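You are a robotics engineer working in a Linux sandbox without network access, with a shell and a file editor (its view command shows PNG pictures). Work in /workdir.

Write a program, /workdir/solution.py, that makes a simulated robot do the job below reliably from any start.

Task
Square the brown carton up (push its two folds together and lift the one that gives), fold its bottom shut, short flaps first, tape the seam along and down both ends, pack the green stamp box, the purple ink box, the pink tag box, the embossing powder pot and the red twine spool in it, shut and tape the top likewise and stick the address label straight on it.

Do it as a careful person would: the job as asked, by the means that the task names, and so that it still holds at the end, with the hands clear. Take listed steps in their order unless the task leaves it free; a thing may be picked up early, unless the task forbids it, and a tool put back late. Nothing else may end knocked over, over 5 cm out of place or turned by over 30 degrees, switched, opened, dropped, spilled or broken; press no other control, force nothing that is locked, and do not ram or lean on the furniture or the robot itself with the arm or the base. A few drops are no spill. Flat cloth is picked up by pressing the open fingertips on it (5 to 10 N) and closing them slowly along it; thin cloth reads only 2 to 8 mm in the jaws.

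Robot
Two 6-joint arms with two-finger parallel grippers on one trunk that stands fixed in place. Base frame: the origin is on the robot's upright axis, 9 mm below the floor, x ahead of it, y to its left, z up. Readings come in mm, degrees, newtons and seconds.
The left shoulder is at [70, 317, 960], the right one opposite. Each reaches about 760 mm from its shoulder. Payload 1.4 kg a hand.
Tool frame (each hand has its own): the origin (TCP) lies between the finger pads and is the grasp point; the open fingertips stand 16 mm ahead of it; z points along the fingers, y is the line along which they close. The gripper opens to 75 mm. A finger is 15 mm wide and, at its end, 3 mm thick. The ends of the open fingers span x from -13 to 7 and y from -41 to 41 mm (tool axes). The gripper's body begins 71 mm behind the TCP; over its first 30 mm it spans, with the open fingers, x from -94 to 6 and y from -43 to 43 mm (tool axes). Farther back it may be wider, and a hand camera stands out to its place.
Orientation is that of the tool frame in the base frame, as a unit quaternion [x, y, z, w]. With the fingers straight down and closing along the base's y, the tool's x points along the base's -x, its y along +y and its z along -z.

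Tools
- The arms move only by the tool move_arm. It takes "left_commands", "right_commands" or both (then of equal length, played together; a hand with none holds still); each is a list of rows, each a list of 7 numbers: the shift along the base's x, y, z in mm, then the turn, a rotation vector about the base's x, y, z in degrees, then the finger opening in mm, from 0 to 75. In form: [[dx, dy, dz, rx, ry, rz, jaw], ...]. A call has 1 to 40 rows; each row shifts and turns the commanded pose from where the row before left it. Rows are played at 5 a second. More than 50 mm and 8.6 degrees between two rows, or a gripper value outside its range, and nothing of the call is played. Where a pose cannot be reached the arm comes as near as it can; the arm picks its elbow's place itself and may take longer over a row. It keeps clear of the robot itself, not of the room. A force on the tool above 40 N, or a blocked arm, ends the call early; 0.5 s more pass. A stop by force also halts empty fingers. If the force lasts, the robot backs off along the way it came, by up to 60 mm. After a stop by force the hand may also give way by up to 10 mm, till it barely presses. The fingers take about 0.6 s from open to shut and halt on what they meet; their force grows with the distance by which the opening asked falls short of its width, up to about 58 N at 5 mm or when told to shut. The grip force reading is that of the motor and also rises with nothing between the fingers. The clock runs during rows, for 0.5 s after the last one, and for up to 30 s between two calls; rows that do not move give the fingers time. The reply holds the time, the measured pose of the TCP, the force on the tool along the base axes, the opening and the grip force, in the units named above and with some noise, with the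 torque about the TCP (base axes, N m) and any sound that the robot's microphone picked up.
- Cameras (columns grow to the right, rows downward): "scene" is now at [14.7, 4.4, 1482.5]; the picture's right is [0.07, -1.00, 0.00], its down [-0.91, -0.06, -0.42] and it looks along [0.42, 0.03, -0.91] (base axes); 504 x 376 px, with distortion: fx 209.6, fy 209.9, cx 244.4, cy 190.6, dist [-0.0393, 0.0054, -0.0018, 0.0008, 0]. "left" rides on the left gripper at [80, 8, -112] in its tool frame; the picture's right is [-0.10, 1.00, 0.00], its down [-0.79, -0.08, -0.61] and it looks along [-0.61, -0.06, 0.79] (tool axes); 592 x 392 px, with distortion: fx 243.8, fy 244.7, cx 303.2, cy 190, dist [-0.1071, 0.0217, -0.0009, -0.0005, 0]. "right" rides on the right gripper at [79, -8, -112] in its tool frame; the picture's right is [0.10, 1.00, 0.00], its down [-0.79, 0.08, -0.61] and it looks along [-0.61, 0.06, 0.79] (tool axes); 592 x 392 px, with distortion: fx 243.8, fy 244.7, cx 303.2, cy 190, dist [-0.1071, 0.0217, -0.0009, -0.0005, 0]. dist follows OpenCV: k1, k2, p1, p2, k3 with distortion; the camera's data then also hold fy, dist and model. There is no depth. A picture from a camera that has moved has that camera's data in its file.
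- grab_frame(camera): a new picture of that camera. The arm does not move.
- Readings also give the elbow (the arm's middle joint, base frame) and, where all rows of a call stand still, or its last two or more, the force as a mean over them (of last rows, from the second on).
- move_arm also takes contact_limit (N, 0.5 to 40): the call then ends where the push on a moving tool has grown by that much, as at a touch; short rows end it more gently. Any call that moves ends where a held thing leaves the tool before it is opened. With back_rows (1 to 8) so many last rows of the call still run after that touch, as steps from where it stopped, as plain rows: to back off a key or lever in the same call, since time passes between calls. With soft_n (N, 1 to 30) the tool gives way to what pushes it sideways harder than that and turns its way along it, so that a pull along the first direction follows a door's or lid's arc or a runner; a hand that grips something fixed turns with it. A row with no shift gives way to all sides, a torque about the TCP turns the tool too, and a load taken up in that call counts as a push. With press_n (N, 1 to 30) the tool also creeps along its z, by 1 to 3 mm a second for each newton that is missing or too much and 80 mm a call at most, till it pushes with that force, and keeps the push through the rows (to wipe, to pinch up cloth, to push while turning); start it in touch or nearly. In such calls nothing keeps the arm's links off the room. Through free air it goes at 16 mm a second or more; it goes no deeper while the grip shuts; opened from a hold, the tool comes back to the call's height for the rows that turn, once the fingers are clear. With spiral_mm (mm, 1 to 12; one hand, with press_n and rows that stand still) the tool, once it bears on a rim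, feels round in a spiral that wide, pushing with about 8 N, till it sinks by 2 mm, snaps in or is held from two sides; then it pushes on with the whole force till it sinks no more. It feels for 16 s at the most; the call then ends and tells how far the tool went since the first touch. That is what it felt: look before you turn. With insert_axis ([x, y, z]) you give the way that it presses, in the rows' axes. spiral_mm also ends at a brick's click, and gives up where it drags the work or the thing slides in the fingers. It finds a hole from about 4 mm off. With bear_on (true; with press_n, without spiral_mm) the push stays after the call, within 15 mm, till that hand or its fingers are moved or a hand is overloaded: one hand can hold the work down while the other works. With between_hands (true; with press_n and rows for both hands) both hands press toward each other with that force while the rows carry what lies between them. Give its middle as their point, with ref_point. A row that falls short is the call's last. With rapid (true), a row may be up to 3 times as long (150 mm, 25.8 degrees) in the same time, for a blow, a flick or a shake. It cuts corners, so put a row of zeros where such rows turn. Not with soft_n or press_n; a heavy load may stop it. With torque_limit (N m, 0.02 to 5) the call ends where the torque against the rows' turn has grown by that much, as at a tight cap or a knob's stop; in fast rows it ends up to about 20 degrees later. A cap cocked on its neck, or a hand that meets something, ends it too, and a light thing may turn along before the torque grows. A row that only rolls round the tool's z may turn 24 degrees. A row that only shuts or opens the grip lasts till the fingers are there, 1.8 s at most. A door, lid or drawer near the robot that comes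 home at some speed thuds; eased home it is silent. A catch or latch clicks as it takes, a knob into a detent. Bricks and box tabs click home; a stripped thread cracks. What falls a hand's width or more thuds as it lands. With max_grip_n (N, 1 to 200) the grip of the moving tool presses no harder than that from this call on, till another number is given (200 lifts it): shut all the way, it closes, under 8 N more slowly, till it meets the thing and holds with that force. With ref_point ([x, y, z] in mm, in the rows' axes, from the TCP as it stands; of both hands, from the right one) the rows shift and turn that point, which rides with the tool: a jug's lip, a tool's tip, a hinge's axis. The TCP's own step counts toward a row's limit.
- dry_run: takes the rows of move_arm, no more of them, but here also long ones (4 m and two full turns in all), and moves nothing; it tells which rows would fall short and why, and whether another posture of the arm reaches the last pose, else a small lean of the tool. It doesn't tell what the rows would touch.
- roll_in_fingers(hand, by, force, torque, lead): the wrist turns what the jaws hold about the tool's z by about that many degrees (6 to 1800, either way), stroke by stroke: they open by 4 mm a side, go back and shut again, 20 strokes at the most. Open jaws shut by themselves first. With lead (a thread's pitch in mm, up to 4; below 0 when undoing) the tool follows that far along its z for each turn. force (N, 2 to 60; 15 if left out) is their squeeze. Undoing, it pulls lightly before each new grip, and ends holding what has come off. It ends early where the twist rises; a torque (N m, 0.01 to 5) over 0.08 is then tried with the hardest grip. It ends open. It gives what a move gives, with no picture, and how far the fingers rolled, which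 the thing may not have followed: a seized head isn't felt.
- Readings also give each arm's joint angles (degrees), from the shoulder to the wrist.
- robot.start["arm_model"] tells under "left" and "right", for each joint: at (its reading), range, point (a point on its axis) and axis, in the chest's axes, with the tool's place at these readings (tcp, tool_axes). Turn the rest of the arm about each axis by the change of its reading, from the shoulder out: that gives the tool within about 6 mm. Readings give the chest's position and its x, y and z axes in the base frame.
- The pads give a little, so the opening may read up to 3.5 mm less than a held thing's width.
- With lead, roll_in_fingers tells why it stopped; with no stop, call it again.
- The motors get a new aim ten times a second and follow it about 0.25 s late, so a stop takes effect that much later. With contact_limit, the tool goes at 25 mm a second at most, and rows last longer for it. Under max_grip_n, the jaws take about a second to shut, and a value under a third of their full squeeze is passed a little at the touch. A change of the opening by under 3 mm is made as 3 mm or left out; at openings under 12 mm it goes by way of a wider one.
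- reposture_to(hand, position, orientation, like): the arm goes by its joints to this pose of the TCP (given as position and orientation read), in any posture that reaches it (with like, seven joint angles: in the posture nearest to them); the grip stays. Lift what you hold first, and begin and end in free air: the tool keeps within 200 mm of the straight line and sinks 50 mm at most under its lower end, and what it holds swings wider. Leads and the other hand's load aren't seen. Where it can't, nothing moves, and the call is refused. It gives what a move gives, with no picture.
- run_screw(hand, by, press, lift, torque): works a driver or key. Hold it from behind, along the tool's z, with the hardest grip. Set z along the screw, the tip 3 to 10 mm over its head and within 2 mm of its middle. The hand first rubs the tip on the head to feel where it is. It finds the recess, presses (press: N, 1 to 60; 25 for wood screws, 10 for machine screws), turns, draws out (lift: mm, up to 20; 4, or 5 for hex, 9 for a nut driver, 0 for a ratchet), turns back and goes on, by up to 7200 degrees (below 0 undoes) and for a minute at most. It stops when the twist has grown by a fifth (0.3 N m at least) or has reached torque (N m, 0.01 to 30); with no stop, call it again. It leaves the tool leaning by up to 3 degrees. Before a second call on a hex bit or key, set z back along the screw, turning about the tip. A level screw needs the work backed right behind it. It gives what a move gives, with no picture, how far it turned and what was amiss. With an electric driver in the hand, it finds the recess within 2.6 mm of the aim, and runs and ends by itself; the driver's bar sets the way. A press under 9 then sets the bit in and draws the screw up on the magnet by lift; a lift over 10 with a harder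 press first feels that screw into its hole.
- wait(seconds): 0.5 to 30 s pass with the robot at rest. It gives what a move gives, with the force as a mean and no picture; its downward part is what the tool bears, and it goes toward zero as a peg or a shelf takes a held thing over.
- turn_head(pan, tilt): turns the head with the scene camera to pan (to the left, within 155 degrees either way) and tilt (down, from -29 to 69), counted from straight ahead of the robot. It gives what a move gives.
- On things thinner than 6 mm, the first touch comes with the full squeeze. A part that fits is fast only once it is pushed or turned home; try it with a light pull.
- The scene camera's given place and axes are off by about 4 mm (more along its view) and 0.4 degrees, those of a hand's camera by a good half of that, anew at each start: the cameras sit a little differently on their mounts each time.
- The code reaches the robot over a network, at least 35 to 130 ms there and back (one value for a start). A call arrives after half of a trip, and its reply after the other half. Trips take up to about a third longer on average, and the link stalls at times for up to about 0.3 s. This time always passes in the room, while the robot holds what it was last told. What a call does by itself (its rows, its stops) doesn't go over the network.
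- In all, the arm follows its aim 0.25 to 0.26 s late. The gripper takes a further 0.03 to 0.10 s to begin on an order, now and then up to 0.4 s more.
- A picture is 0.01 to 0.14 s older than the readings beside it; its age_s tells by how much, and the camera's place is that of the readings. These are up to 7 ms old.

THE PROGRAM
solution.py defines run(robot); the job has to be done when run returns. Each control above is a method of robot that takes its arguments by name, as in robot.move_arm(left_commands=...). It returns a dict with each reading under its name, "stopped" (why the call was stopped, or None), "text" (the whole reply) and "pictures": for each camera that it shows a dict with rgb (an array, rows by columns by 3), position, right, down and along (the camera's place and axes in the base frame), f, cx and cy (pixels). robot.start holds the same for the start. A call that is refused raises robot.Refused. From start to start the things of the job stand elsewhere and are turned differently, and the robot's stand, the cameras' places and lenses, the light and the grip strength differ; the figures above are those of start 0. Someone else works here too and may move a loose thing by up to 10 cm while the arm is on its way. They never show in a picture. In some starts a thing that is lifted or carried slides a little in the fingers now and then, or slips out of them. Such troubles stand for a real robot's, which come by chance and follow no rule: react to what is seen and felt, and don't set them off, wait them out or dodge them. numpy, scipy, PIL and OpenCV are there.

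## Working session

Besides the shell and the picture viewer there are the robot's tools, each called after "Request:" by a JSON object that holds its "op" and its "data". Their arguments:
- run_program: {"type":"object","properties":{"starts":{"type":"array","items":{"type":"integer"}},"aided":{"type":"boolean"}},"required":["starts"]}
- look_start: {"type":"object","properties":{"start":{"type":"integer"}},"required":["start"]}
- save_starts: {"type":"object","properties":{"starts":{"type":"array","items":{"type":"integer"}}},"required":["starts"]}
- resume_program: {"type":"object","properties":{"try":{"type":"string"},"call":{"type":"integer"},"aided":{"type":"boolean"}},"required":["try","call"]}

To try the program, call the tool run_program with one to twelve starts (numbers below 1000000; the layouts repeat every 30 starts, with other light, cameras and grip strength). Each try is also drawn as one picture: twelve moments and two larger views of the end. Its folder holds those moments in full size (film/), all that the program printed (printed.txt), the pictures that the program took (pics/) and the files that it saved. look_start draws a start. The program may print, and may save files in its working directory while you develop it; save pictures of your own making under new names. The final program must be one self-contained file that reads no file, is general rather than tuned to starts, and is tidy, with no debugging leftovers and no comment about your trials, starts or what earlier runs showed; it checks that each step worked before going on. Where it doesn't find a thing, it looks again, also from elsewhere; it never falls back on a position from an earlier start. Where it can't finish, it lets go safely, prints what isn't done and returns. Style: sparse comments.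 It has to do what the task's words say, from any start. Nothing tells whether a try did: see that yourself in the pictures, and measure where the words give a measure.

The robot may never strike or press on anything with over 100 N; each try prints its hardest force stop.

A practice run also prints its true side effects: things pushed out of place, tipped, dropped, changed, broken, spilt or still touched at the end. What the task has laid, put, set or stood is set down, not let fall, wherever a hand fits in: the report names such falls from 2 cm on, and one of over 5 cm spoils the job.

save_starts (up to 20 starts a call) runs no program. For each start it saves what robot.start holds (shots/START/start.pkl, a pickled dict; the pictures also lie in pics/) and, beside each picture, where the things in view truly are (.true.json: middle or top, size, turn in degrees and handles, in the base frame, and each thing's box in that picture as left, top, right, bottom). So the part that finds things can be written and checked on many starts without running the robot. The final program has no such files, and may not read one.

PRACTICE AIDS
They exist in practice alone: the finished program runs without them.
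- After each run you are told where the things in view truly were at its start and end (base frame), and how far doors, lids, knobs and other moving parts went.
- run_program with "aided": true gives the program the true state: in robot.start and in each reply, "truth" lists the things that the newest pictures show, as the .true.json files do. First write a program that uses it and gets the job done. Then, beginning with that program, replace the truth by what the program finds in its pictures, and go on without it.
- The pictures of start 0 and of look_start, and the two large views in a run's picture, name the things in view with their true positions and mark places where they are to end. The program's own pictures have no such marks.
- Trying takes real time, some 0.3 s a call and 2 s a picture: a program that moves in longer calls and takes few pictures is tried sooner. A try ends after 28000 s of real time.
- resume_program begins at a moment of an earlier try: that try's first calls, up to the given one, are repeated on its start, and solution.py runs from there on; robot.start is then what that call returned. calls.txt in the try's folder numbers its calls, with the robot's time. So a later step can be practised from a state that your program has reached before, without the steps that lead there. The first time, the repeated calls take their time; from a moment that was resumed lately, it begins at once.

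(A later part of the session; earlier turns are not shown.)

```bash
cd /workdir && sed -i 's/^PARKED = .*/PARKED = 0, -12, 75, 80, 55, 60/' src/g_bench.py && for f in e8 e9 e11 e20 e21 e23 e24; do echo "## $f"; cat exp/$f.py; done
```

```text
## e8
def run(robot):
    b = Bot(robot, 9)
    C = carton(b); C[2, 3] = 738
    def L(u, z, lean=35): return tip_at(apply(C, (u, 15, z)), rot(X, -lean) @ DOWN)
    def R(u, z, lean=35): return tip_at(apply(C, (u, 15, z)), rot(X, lean) @ DOWN)
    def tip(h): return apply(inv(C), apply(b.at(h), TIP))
    b.both(L(-122, 60), R(275, 90), jaws={'left': 0, 'right': 0})
    b.both(L(-118, -6), R(270, -6), speed=12); see(b, 'left'); see(b, 'right')
    zl, zr = tip('left')[2], tip('right')[2]; log('table', zl, zr)
    d = C[:3, 0]
    for dz in (1, 3, 4.5, 6, 7.5, 9):
        b.play({'left': [(L(-108, zl), TIP, -3 * Z)] * 4, 'right': [R(275, zr + dz - 2)] * 2 + [R(270, zr + dz), R(265, zr + dz)]}, quiet=True)
        l, r = L(-108, zl), R(258, zr + dz)
        b.play({'left': [(l, TIP, f * d - 3 * Z) for f in (0, 1, 2, 3, 4)], 'right': [(r, TIP, -f * d) for f in (0, 1, 2, 3, 4)]}, quiet=True)
        log('dz', dz, tip('left') - zl * Z, tip('right') - zr * Z)
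        F = np.linspace(5, 26, 8)
        b.play({'left': [(l, TIP, f * d - 3 * Z) for f in F], 'right': [(shifted(r, (f - 5) * 0.8 * Z), TIP, -f * d) for f in F]})
        see(b, 'left'); log(b.truth['brown carton left wall']['now'])
        if b.truth['brown carton left wall']['now'] > 5: break
        b.play({'left': [(l, TIP, f * d - 3 * Z) for f in F[::-2]], 'right': [(shifted(r, (f - 5) * 0.8 * Z), TIP, -f * d) for f in F[::-2]]}, quiet=True)
    see(b); see(b, 'right')
## e9
def run(robot):
    b = Bot(robot, 9)
    C = carton(b); C[2, 3] = 739
    def L(u, z, lean=35): return tip_at(apply(C, (u, 17, z)), rot(X, -lean) @ DOWN)
    def R(u, z, lean=35): return tip_at(apply(C, (u, 12, z)), rot(X, lean) @ DOWN)
    def tip(h): return apply(inv(C), apply(b.at(h), TIP))
    log(tip('left'), tip('right'))
    d = C[:3, 0]
    ul = tip('left')[0]
    def arc(ths):
        pl, pr = [], []
        for th in ths:
            f = np.interp(th, (10, 14, 20, 40, 60), (20, 12, 6, 2, 0.5))
            r = np.interp(th, (10, 30, 60, 80), (150, 150, 140, 120))
            s, c = math.sin(math.radians(th)), math.cos(math.radians(th))
            pl.append((L(ul, 0, np.interp(th, (40, 90, 130), (35, 45, 55))), TIP, f * d - 2 * Z))
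            pr.append((R(110 + r * c, r * s), TIP, -f * d))
        b.play({'left': pl, 'right': pr}); log(tip('left'), tip('right')); see(b)
    arc(np.linspace(11, 30, 10))
    arc(np.linspace(33, 60, 8))
    arc(np.linspace(64, 90, 7))
    b.go('right', R(150, 115), speed=10); see(b)
    b.go('right', R(200, 115), speed=10); see(b)
    b.wait(10); see(b)
## e11
def run(robot):
    b = Bot(robot, 9)
    C = carton(b); C[2, 3] = 739
    def L(u, z, lean=35): return soft(b, 'left', tip_at(apply(C, (u, 22, z)), rot(X, -lean) @ DOWN))
    def R(u, z, lean=35): return soft(b, 'right', tip_at(apply(C, (u, 20, z)), rot(X, lean) @ DOWN))
    def tip(h): return apply(inv(C), apply(b.at(h), TIP))
    d = C[:3, 0]
    def arc(th):
        c, s = math.cos(math.radians(th)), math.sin(math.radians(th))
        return (R(113 + 152 * c, 152 * s + 2, np.interp(th, (90, 140), (35, 25))), TIP, -(c * d + s * Z) * np.interp(th, (90, 140), (10, 3)) + 3.5 * (-s * d + c * Z))
    b.play({'right': [arc(91)] * 3})
    b.go('left', L(-120, 30), L(-190, 150), L(-250, 220), speed=25); see(b)
    for a in (100, 120, 140):
        b.play({'right': [arc(t) for t in np.linspace(a - 8, a + 10, 6)]}); log(tip('right')); see(b)
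    T = b.cmd['right']
    b.go('right', soft(b, 'right', shifted(T, 30 * Z)), soft(b, 'right', shifted(T, 130 * Z + 40 * d)), speed=8); see(b)
    b.wait(20); see(b); see(b, 'left'); see(b, 'right')
## e20
def run(robot):
    b = Bot(robot, 9); see(b)
    A = pose((510, 67, 739), rot(Z, 2))
    b.both(*[A @ tip_at((-40, SIDE[h] * 170, 220), level(h)) for h in HANDS], quiet=True)
    roll_over(b, A, (-36, 88), 125, 260); b.tell('wall')
## e21
def run(robot):
    b = Bot(robot, 9)
    A = pose((449, 70, 916), rot(Z, 3))
    def short(h, th, r=55, off=0, lean=15):
        s = SIDE[h]; t = math.radians(th); o = 4 + off
        p = vec(0, s * (104 - r * math.sin(t) + o * math.cos(t)), -3 + r * math.cos(t) + o * math.sin(t))
        return soft(b, h, A @ tip_at(p, rot(X, -s * lean) @ rot(Y, -20) @ DOWN))
    def go(th, **kw): b.both(*[short(h, th, **kw) for h in HANDS], quiet=True)
    def arc(a0, a1): b.play({h: [short(h, a) for a in np.linspace(a0, a1, 2 + int(abs(a1 - a0) / 12))] for h in HANDS})
    go(0, off=30); go(0, off=8); see(b)
    a0 = 0
    for a in (60, 90, 120, 145, 165):
        arc(a0, a); see(b); a0 = max(0, a - 85); arc(a, a0); see(b)
    b.wait(10); see(b); see(b, 'left')
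    b.both(*[A @ tip_at((0, SIDE[h] * 150, 120), rot(Y, -30) @ DOWN) for h in HANDS], quiet=True); see(b)
## e23
def run(robot):
    b = Bot(robot, 9)
    A = pose((452, 73, 916), rot(Z, 2))
    def hold(z): return soft(b, 'left', A @ tip_at((-28, 0, z), rot(Y, -18) @ DOWN))
    def edge(s, th, up=0, f=0):
        t = math.radians(th); r = np.interp(th, (0, 50, 90), (76, 76, 70))
        T = soft(b, 'right', A @ tip_at((s * (76 - r * math.sin(t)), -105, r * math.cos(t) + 9 + up), level('right', 70)) @ pose((0, 0, 22)))
        return (T, TIP - 22 * Z, -f * Z) if f else T
    b.both(hold(110), shifted(edge(1, 0, 30), -60 * Y), jaws={'left': 75}, quiet=True); see(b, 'left')
    b.both(hold(-15), edge(1, 0, 15), speed=12); see(b); see(b, 'right')
    for s in (1, -1):
        b.play({'right': [edge(s, 0, 7), edge(s, 0, 0), edge(s, 0, 0, 3), edge(s, 0, 0, 7)]}); see(b, 'right')
        for a in (20, 45, 70, 90):
            b.play({'right': [edge(s, t, 0, np.interp(t, (0, 15, 40, 70, 90), (7, 10, 10, 6, 6))) for t in np.linspace(a - 20, a, 5)]}); see(b, 'right')
        b.play({'right': [edge(s, t, 4) for t in np.linspace(90, 30, 8)] + [edge(s, 20, 30)]}, quiet=True); see(b)
        if s > 0:
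            b.go('left', hold(110), shifted(hold(130), 150 * Y), speed=15); see(b)
            b.go('right', edge(-1, 0, 30), edge(-1, 0, 15), speed=20); see(b, 'right')
    b.go('right', shifted(edge(-1, 20, 30), -100 * Y)); see(b)
## e24
def run(robot):
    b = Bot(robot, 9)
    A = pose((456, 76, 916), rot(Z, 2))
    def edge(s, th, up=0, f=0):
        t = math.radians(th); r = np.interp(th, (0, 50, 90), (76, 76, 70))
        T = soft(b, 'right', A @ tip_at((s * (76 - r * math.sin(t)) - 12, -105, r * math.cos(t) + 11 + up), level('right', 70)) @ pose((0, 0, 30)))
        return (T, TIP - 30 * Z, -f * Z) if f else T
    b.go('right', edge(-1, 22, 30), edge(-1, 22, 10), quiet=True)
    b.play({'right': [edge(-1, 22, 0, f) for f in (0, 2, 5)] + [edge(-1, t, 0, np.interp(t, (0, 15, 40, 70, 90), (7, 9, 9, 6, 6))) for t in np.linspace(24, 90, 14)]}); see(b, 'right')
    b.play({'right': [edge(-1, t, 4) for t in np.linspace(90, 30, 8)] + [edge(-1, 20, 30)]}, quiet=True); see(b)
    slide(b, pose((456, 76, 739), rot(Z, 2)), pose((440, 10, 739), rot(Z, 42)), 125)
    b.go('right', pose((330, -380, 1000), rot(Y, -30) @ DOWN), quiet=True); see(b); b.tell('gun')
    t = b.truth['red tape gun']; G = pose(t['handles'][0], rot(Z, t['yaw'])); b.mem['G0'] = G
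    def H(psi, pitch, up=0):
        p = rot(Y, psi) @ vec(-250, 0, 27)
        return soft(b, 'right', G @ pose((-5 + 1.6 * psi, 0, p[2] - 29 + up), rot(Y, pitch - 90) @ DOWN), vec(0, 0, 0))
    b.go('right', H(0, 65, 80), jaw=60, quiet=True); b.go('right', H(0, 65), speed=15); b.grip('right', 0, max_grip_n=10); b.look('right')
    for a in (30, 60, 90):
        b.play({'right': [H(t, 65 - t * .72, t / 12) for t in np.linspace(a - 30, a, 9)]}); b.look('scene'); b.tell('gun')
    for f in (7, 5, 3.5):
        b.grip('right', 0, max_grip_n=f); b.look('right'); b.tell('gun')
    b.grip('right', 0, max_grip_n=200); b.look('scene'); b.tell('gun')
```

```bash
cd /workdir && ls runs/028_start9 | head -30 | tr '\n' ' '; cat runs/028_start9/log.txt 2>/dev/null | cut -c1-200 | head -40; for f in e27 e34 e35; do echo "## $f"; cat exp/$f.py; done
```

```text
calls.txt film film.png log.txt p067_scene.pkl p067_scene.png p069_scene.pkl p069_scene.png p071_scene.pkl p071_scene.png p073_scene.pkl p073_scene.png p075_scene.pkl p075_scene.png p077_scene.pkl p077_scene.png p079_scene.pkl p079_scene.png p081_scene.pkl p081_scene.png p083_scene.pkl p083_scene.png p085_scene.pkl p085_scene.png p087_scene.pkl p087_scene.png p089_scene.pkl p089_scene.png p090_left.pkl p090_left.png 67 look scene
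       BB=0 BW=93 FB=0 LB=0 LW=86 RB=0 RT=0 RW=86 ([372.0, 73.0, 867.0], -87.0, 90)
68 t94 l [442 150 968] err [1.3 17.7 9.5] [3.4 -0.9 1.3] F [4 4 6] push [1.9 -4.8 -5 ] w 0.0 
68 t94 r [453 -12 970] err [5.8 -19.5 11.9] [-2.6 -1.7 -1.4] F [-1 -5 4] push [0.6 4.7 -4.3] w 0.0 
69 look scene
       BB=0 BW=93 FB=0 LB=38 LT=0 LW=86 RB=35 RW=86 ([374.0, 77.0, 867.0], -87.0, 90)
70 t96 l [441 180 981] err [3 -1.4 -1.4] [0.2 -0 0 ] F [1 -2 1] push [-0.4 0.1 1 ] w 0.0 
70 t96 r [449 -40 980] err [-0.6 1.7 -2.9] [-0.3 0.5 -0.1] F [5 4 2] push [0 -0.1 0.8] w 0.0 
71 look scene
       BB=0 BW=93 FB=0 LB=16 LW=86 RB=15 RT=0 RW=86 ([373.0, 77.0, 867.0], -87.0, 90)
72 t99 l [447 130 945] err [6 7.8 13.7] [1.1 -2.1 0.9] F [5 2 7] push [1.4 -3.1 -5.3] w 0.0 
72 t99 r [453 9 949] err [6.9 -8.2 17.4] [-0.4 -2.4 -0.7] F [-1 -2 6] push [0.8 3.4 -5 ] w 0.0 
73 look scene
       BB=-1 BW=93 FB=-1 LB=73 LT=0 LW=86 RB=70 RW=86 ([378.0, 75.0, 867.0], -87.0, 90)
74 t101 l [441 175 982] err [2.6 -1.3 -0.7] [0.2 0.1 0.1] F [2 -0 -0] push [-0.1 -0.1 0.7] w 0.0 
74 t101 r [449 -36 981] err [0.3 0.9 -2.1] [-0.2 0.2 -0.2] F [8 4 3] push [-0.2 -0.3 0.7] w 0.0 
75 look scene
       BB=-1 BW=93 FB=-1 LB=35 LW=86 RB=34 RT=0 RW=86 ([373.0, 75.0, 867.0], -86.0, 90)
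76 t104 l [446 126 917] err [5.6 -1.7 14 ] [-0.5 -1.6 0.3] F [3 -1 6] push [1.5 -1.5 -4.7] w 0.0 
76 t104 r [452 12 919] err [5.1 0.6 15.3] [0.9 -1.9 -0.2] F [5 4 5] push [0.8 1.9 -4.1] w 0.0 
77 look scene
       BB=-1 BW=92 FB=-1 LB=104 LT=0 LW=87 RB=103 RW=87 ([379.0, 74.0, 867.0], -87.0, 90)
78 t107 l [440 148 971] err [0.3 -0.9 -4.1] [0.3 0.4 0.2] F [-0 -1 -3] push [-0.6 0.3 1.7] w 0.0 
78 t107 r [448 -9 973] err [0.8 1.2 -1.5] [-0 0 -0] F [2 1 -0] push [-0.2 -0.3 0.5] w 0.0 
79 look scene
       BB=-1 BW=92 FB=-1 LB=53 LT=0 LW=87 RB=52 RW=87 ([376.0, 74.0, 867.0], -87.0, 90)
80 t109 l [447 129 902] err [7.5 -13.4 16.8] [-2.7 -1.8 -0.6] F [3 -3 6] push [1.6 0.5 -4.5] w 0.0 
80 t109 r [451 11 903] err [3.5 14 18.3] [3.3 -1.8 0.7] F [2 4 4] push [1 -0.2 -3.6] w 0.0 
81 look scene
       BB=-1 BW=92 FB=-1 LB=119 LT=0 LW=87 RB=117 RW=87 ([378.0, 74.0, 867.0], -87.0, 90)
82 t112 l [441 129 955] err [0.9 -3 -3.2] [-0.3 0.3 -0.3] F [1 -0 -1] push [-0.4 0.8 1.5] w 0.0 
82 t112 r [445 11 957] err [-1.9 3.1 -1.2] [0.5 0.2 0.3] F [-3 -2 -2] push [-0 -0.8 0.5] w 0.0 
83 look scene
       BB=-1 BW=92 FB=0 LB=65 LT=0 LW=87 RB=65 RW=87 ([375.0, 74.0, 867.0], -87.0, 90)
84 t114 l [449 136 902] err [10.1 -23.7 26.8] [-5.2 -2.9 -0.5] F [6 -6 9] push [2.3 1.5 -6.9] w 0.0 
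84 t114 r [454 -1 894] err [5.3 19.3 18.7] [4.5 -2 0.9] F [6 6 3] push [1 -1.6 -3.2] w 0.0 
85 look scene
       BB=-1 BW=92 FB=1 LB=119 LW=87 RB=136 RT=0 RW=87 ([378.0, 77.0, 870.0], -86.0, 90)
86 t117 l [443 123 938] err [2.7 -1.5 -2.7] [-0.2 0.1 -0.2] F [0 0 -2] push [-0.5 0.7 1.4] w 0.0 
86 t117 r [446 16 942] err [0 0.2 1.4] [0.8 -0.2 0.2] F [-7 -7 -3] push [-0.1 -0.5 -0.4] w 0.0 
## e27
def run(robot):
    b = Bot(robot, 9)
    F = pose((440, 1, 917), rot(Z, 30)); U = F[:3, 0]
    H = pose((33, 0, -4), rot(Y, -35) @ DOWN); tip = apply(inv(H), ROLLER); b.mem['tip'] = tip
    def hold(u, v, z): return soft(b, 'left', tip_at(apply(F, (u, v, z)), level('left', 60, 28)))
    def G(u, z, phi): return gun_at(apply(F, (u, 0, z)), 30, phi) @ H
    def gun(u, z, phi, f=(0, 0), speed=8):
        b.go('right', G(u, z, phi), speed=speed, turn=3, push=(tip, f[0] * U + f[1] * Z))
        log('      roller', apply(inv(F) @ b.at('right'), tip)); see(b); b.tell('tape')
    b.go('left', hold(-60, 100, 100), hold(-60, -42, 75)); b.go('left', hold(-60, -42, 25), hold(-60, -30, 4), speed=8, push=(TIP, -2 * Z))
    b.go('left', hold(-60, -30, 3), push=(TIP, -7 * Z)); see(b)
    b.go('right', shifted(b.cmd['right'], 100 * Z))
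    b.swing('right', G(90, 100, 45))
    gun(95, 30, 50, speed=20)
    gun(95, 12, 50, (0, -6))
    gun(60, 12, 50, (0, -6))
    gun(30, 12, 50, (0, -6))
    gun(60, 12, 50, (0, -6))
    gun(95, 12, 50, (0, -6))
    gun(95, 60, 50)
## e34
def run(robot):
    b = Bot(robot, 9); _p = b.play; b.play = lambda *a, **k: _p(*a, **dict(k, quiet=True))
    F = pose((436, 3, 917), rot(Z, 31))
    wall(b, F); put_gun(b); F = boxframe(b, 917, 30)
    F = spin(b, F, -62 - azim(F[:3, 0]), False); F = spin(b, F, -152 - azim(F[:3, 0]), True) @ pose(R=rot(Z, 180))
    if robot.__class__.__name__ == 'R': b.truth['red tape gun'] = dict(handles=[[298, -286, 770]], yaw=-11, n=0)
    pick_gun(b); top(b, F, -50); wall(b, F); put_gun(b)
    if robot.__class__.__name__ != 'R': F = boxframe(b, 917, 30)
    F = spin(b, F, 90 - azim(F[:3, 0]), True)
## e35
def run(robot):
    b = Bot(robot, 9); _p = b.play; b.play = lambda *a, **k: _p(*a, **dict(k, quiet=True))
    roll2(b, pose((475, 4, 739)), (-55, 112), 78, 167, stops=(20, 35, 50, 70, 90)); b.tell('inside')
    if robot.__class__.__name__ == 'R': x, y, yaw = 510, 4, 0
    else: t = b.truth['brown carton']; x, y, yaw = t['centre'][0] - 3, t['centre'][1] - 5, wrap(t['yaw'] - 90, 180)
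    roll2(b, pose((x, y, 739), rot(Z, yaw)), (-36, 72), 55, 167, stops=(20, 35, 50, 70, 90)); b.tell('inside')
```

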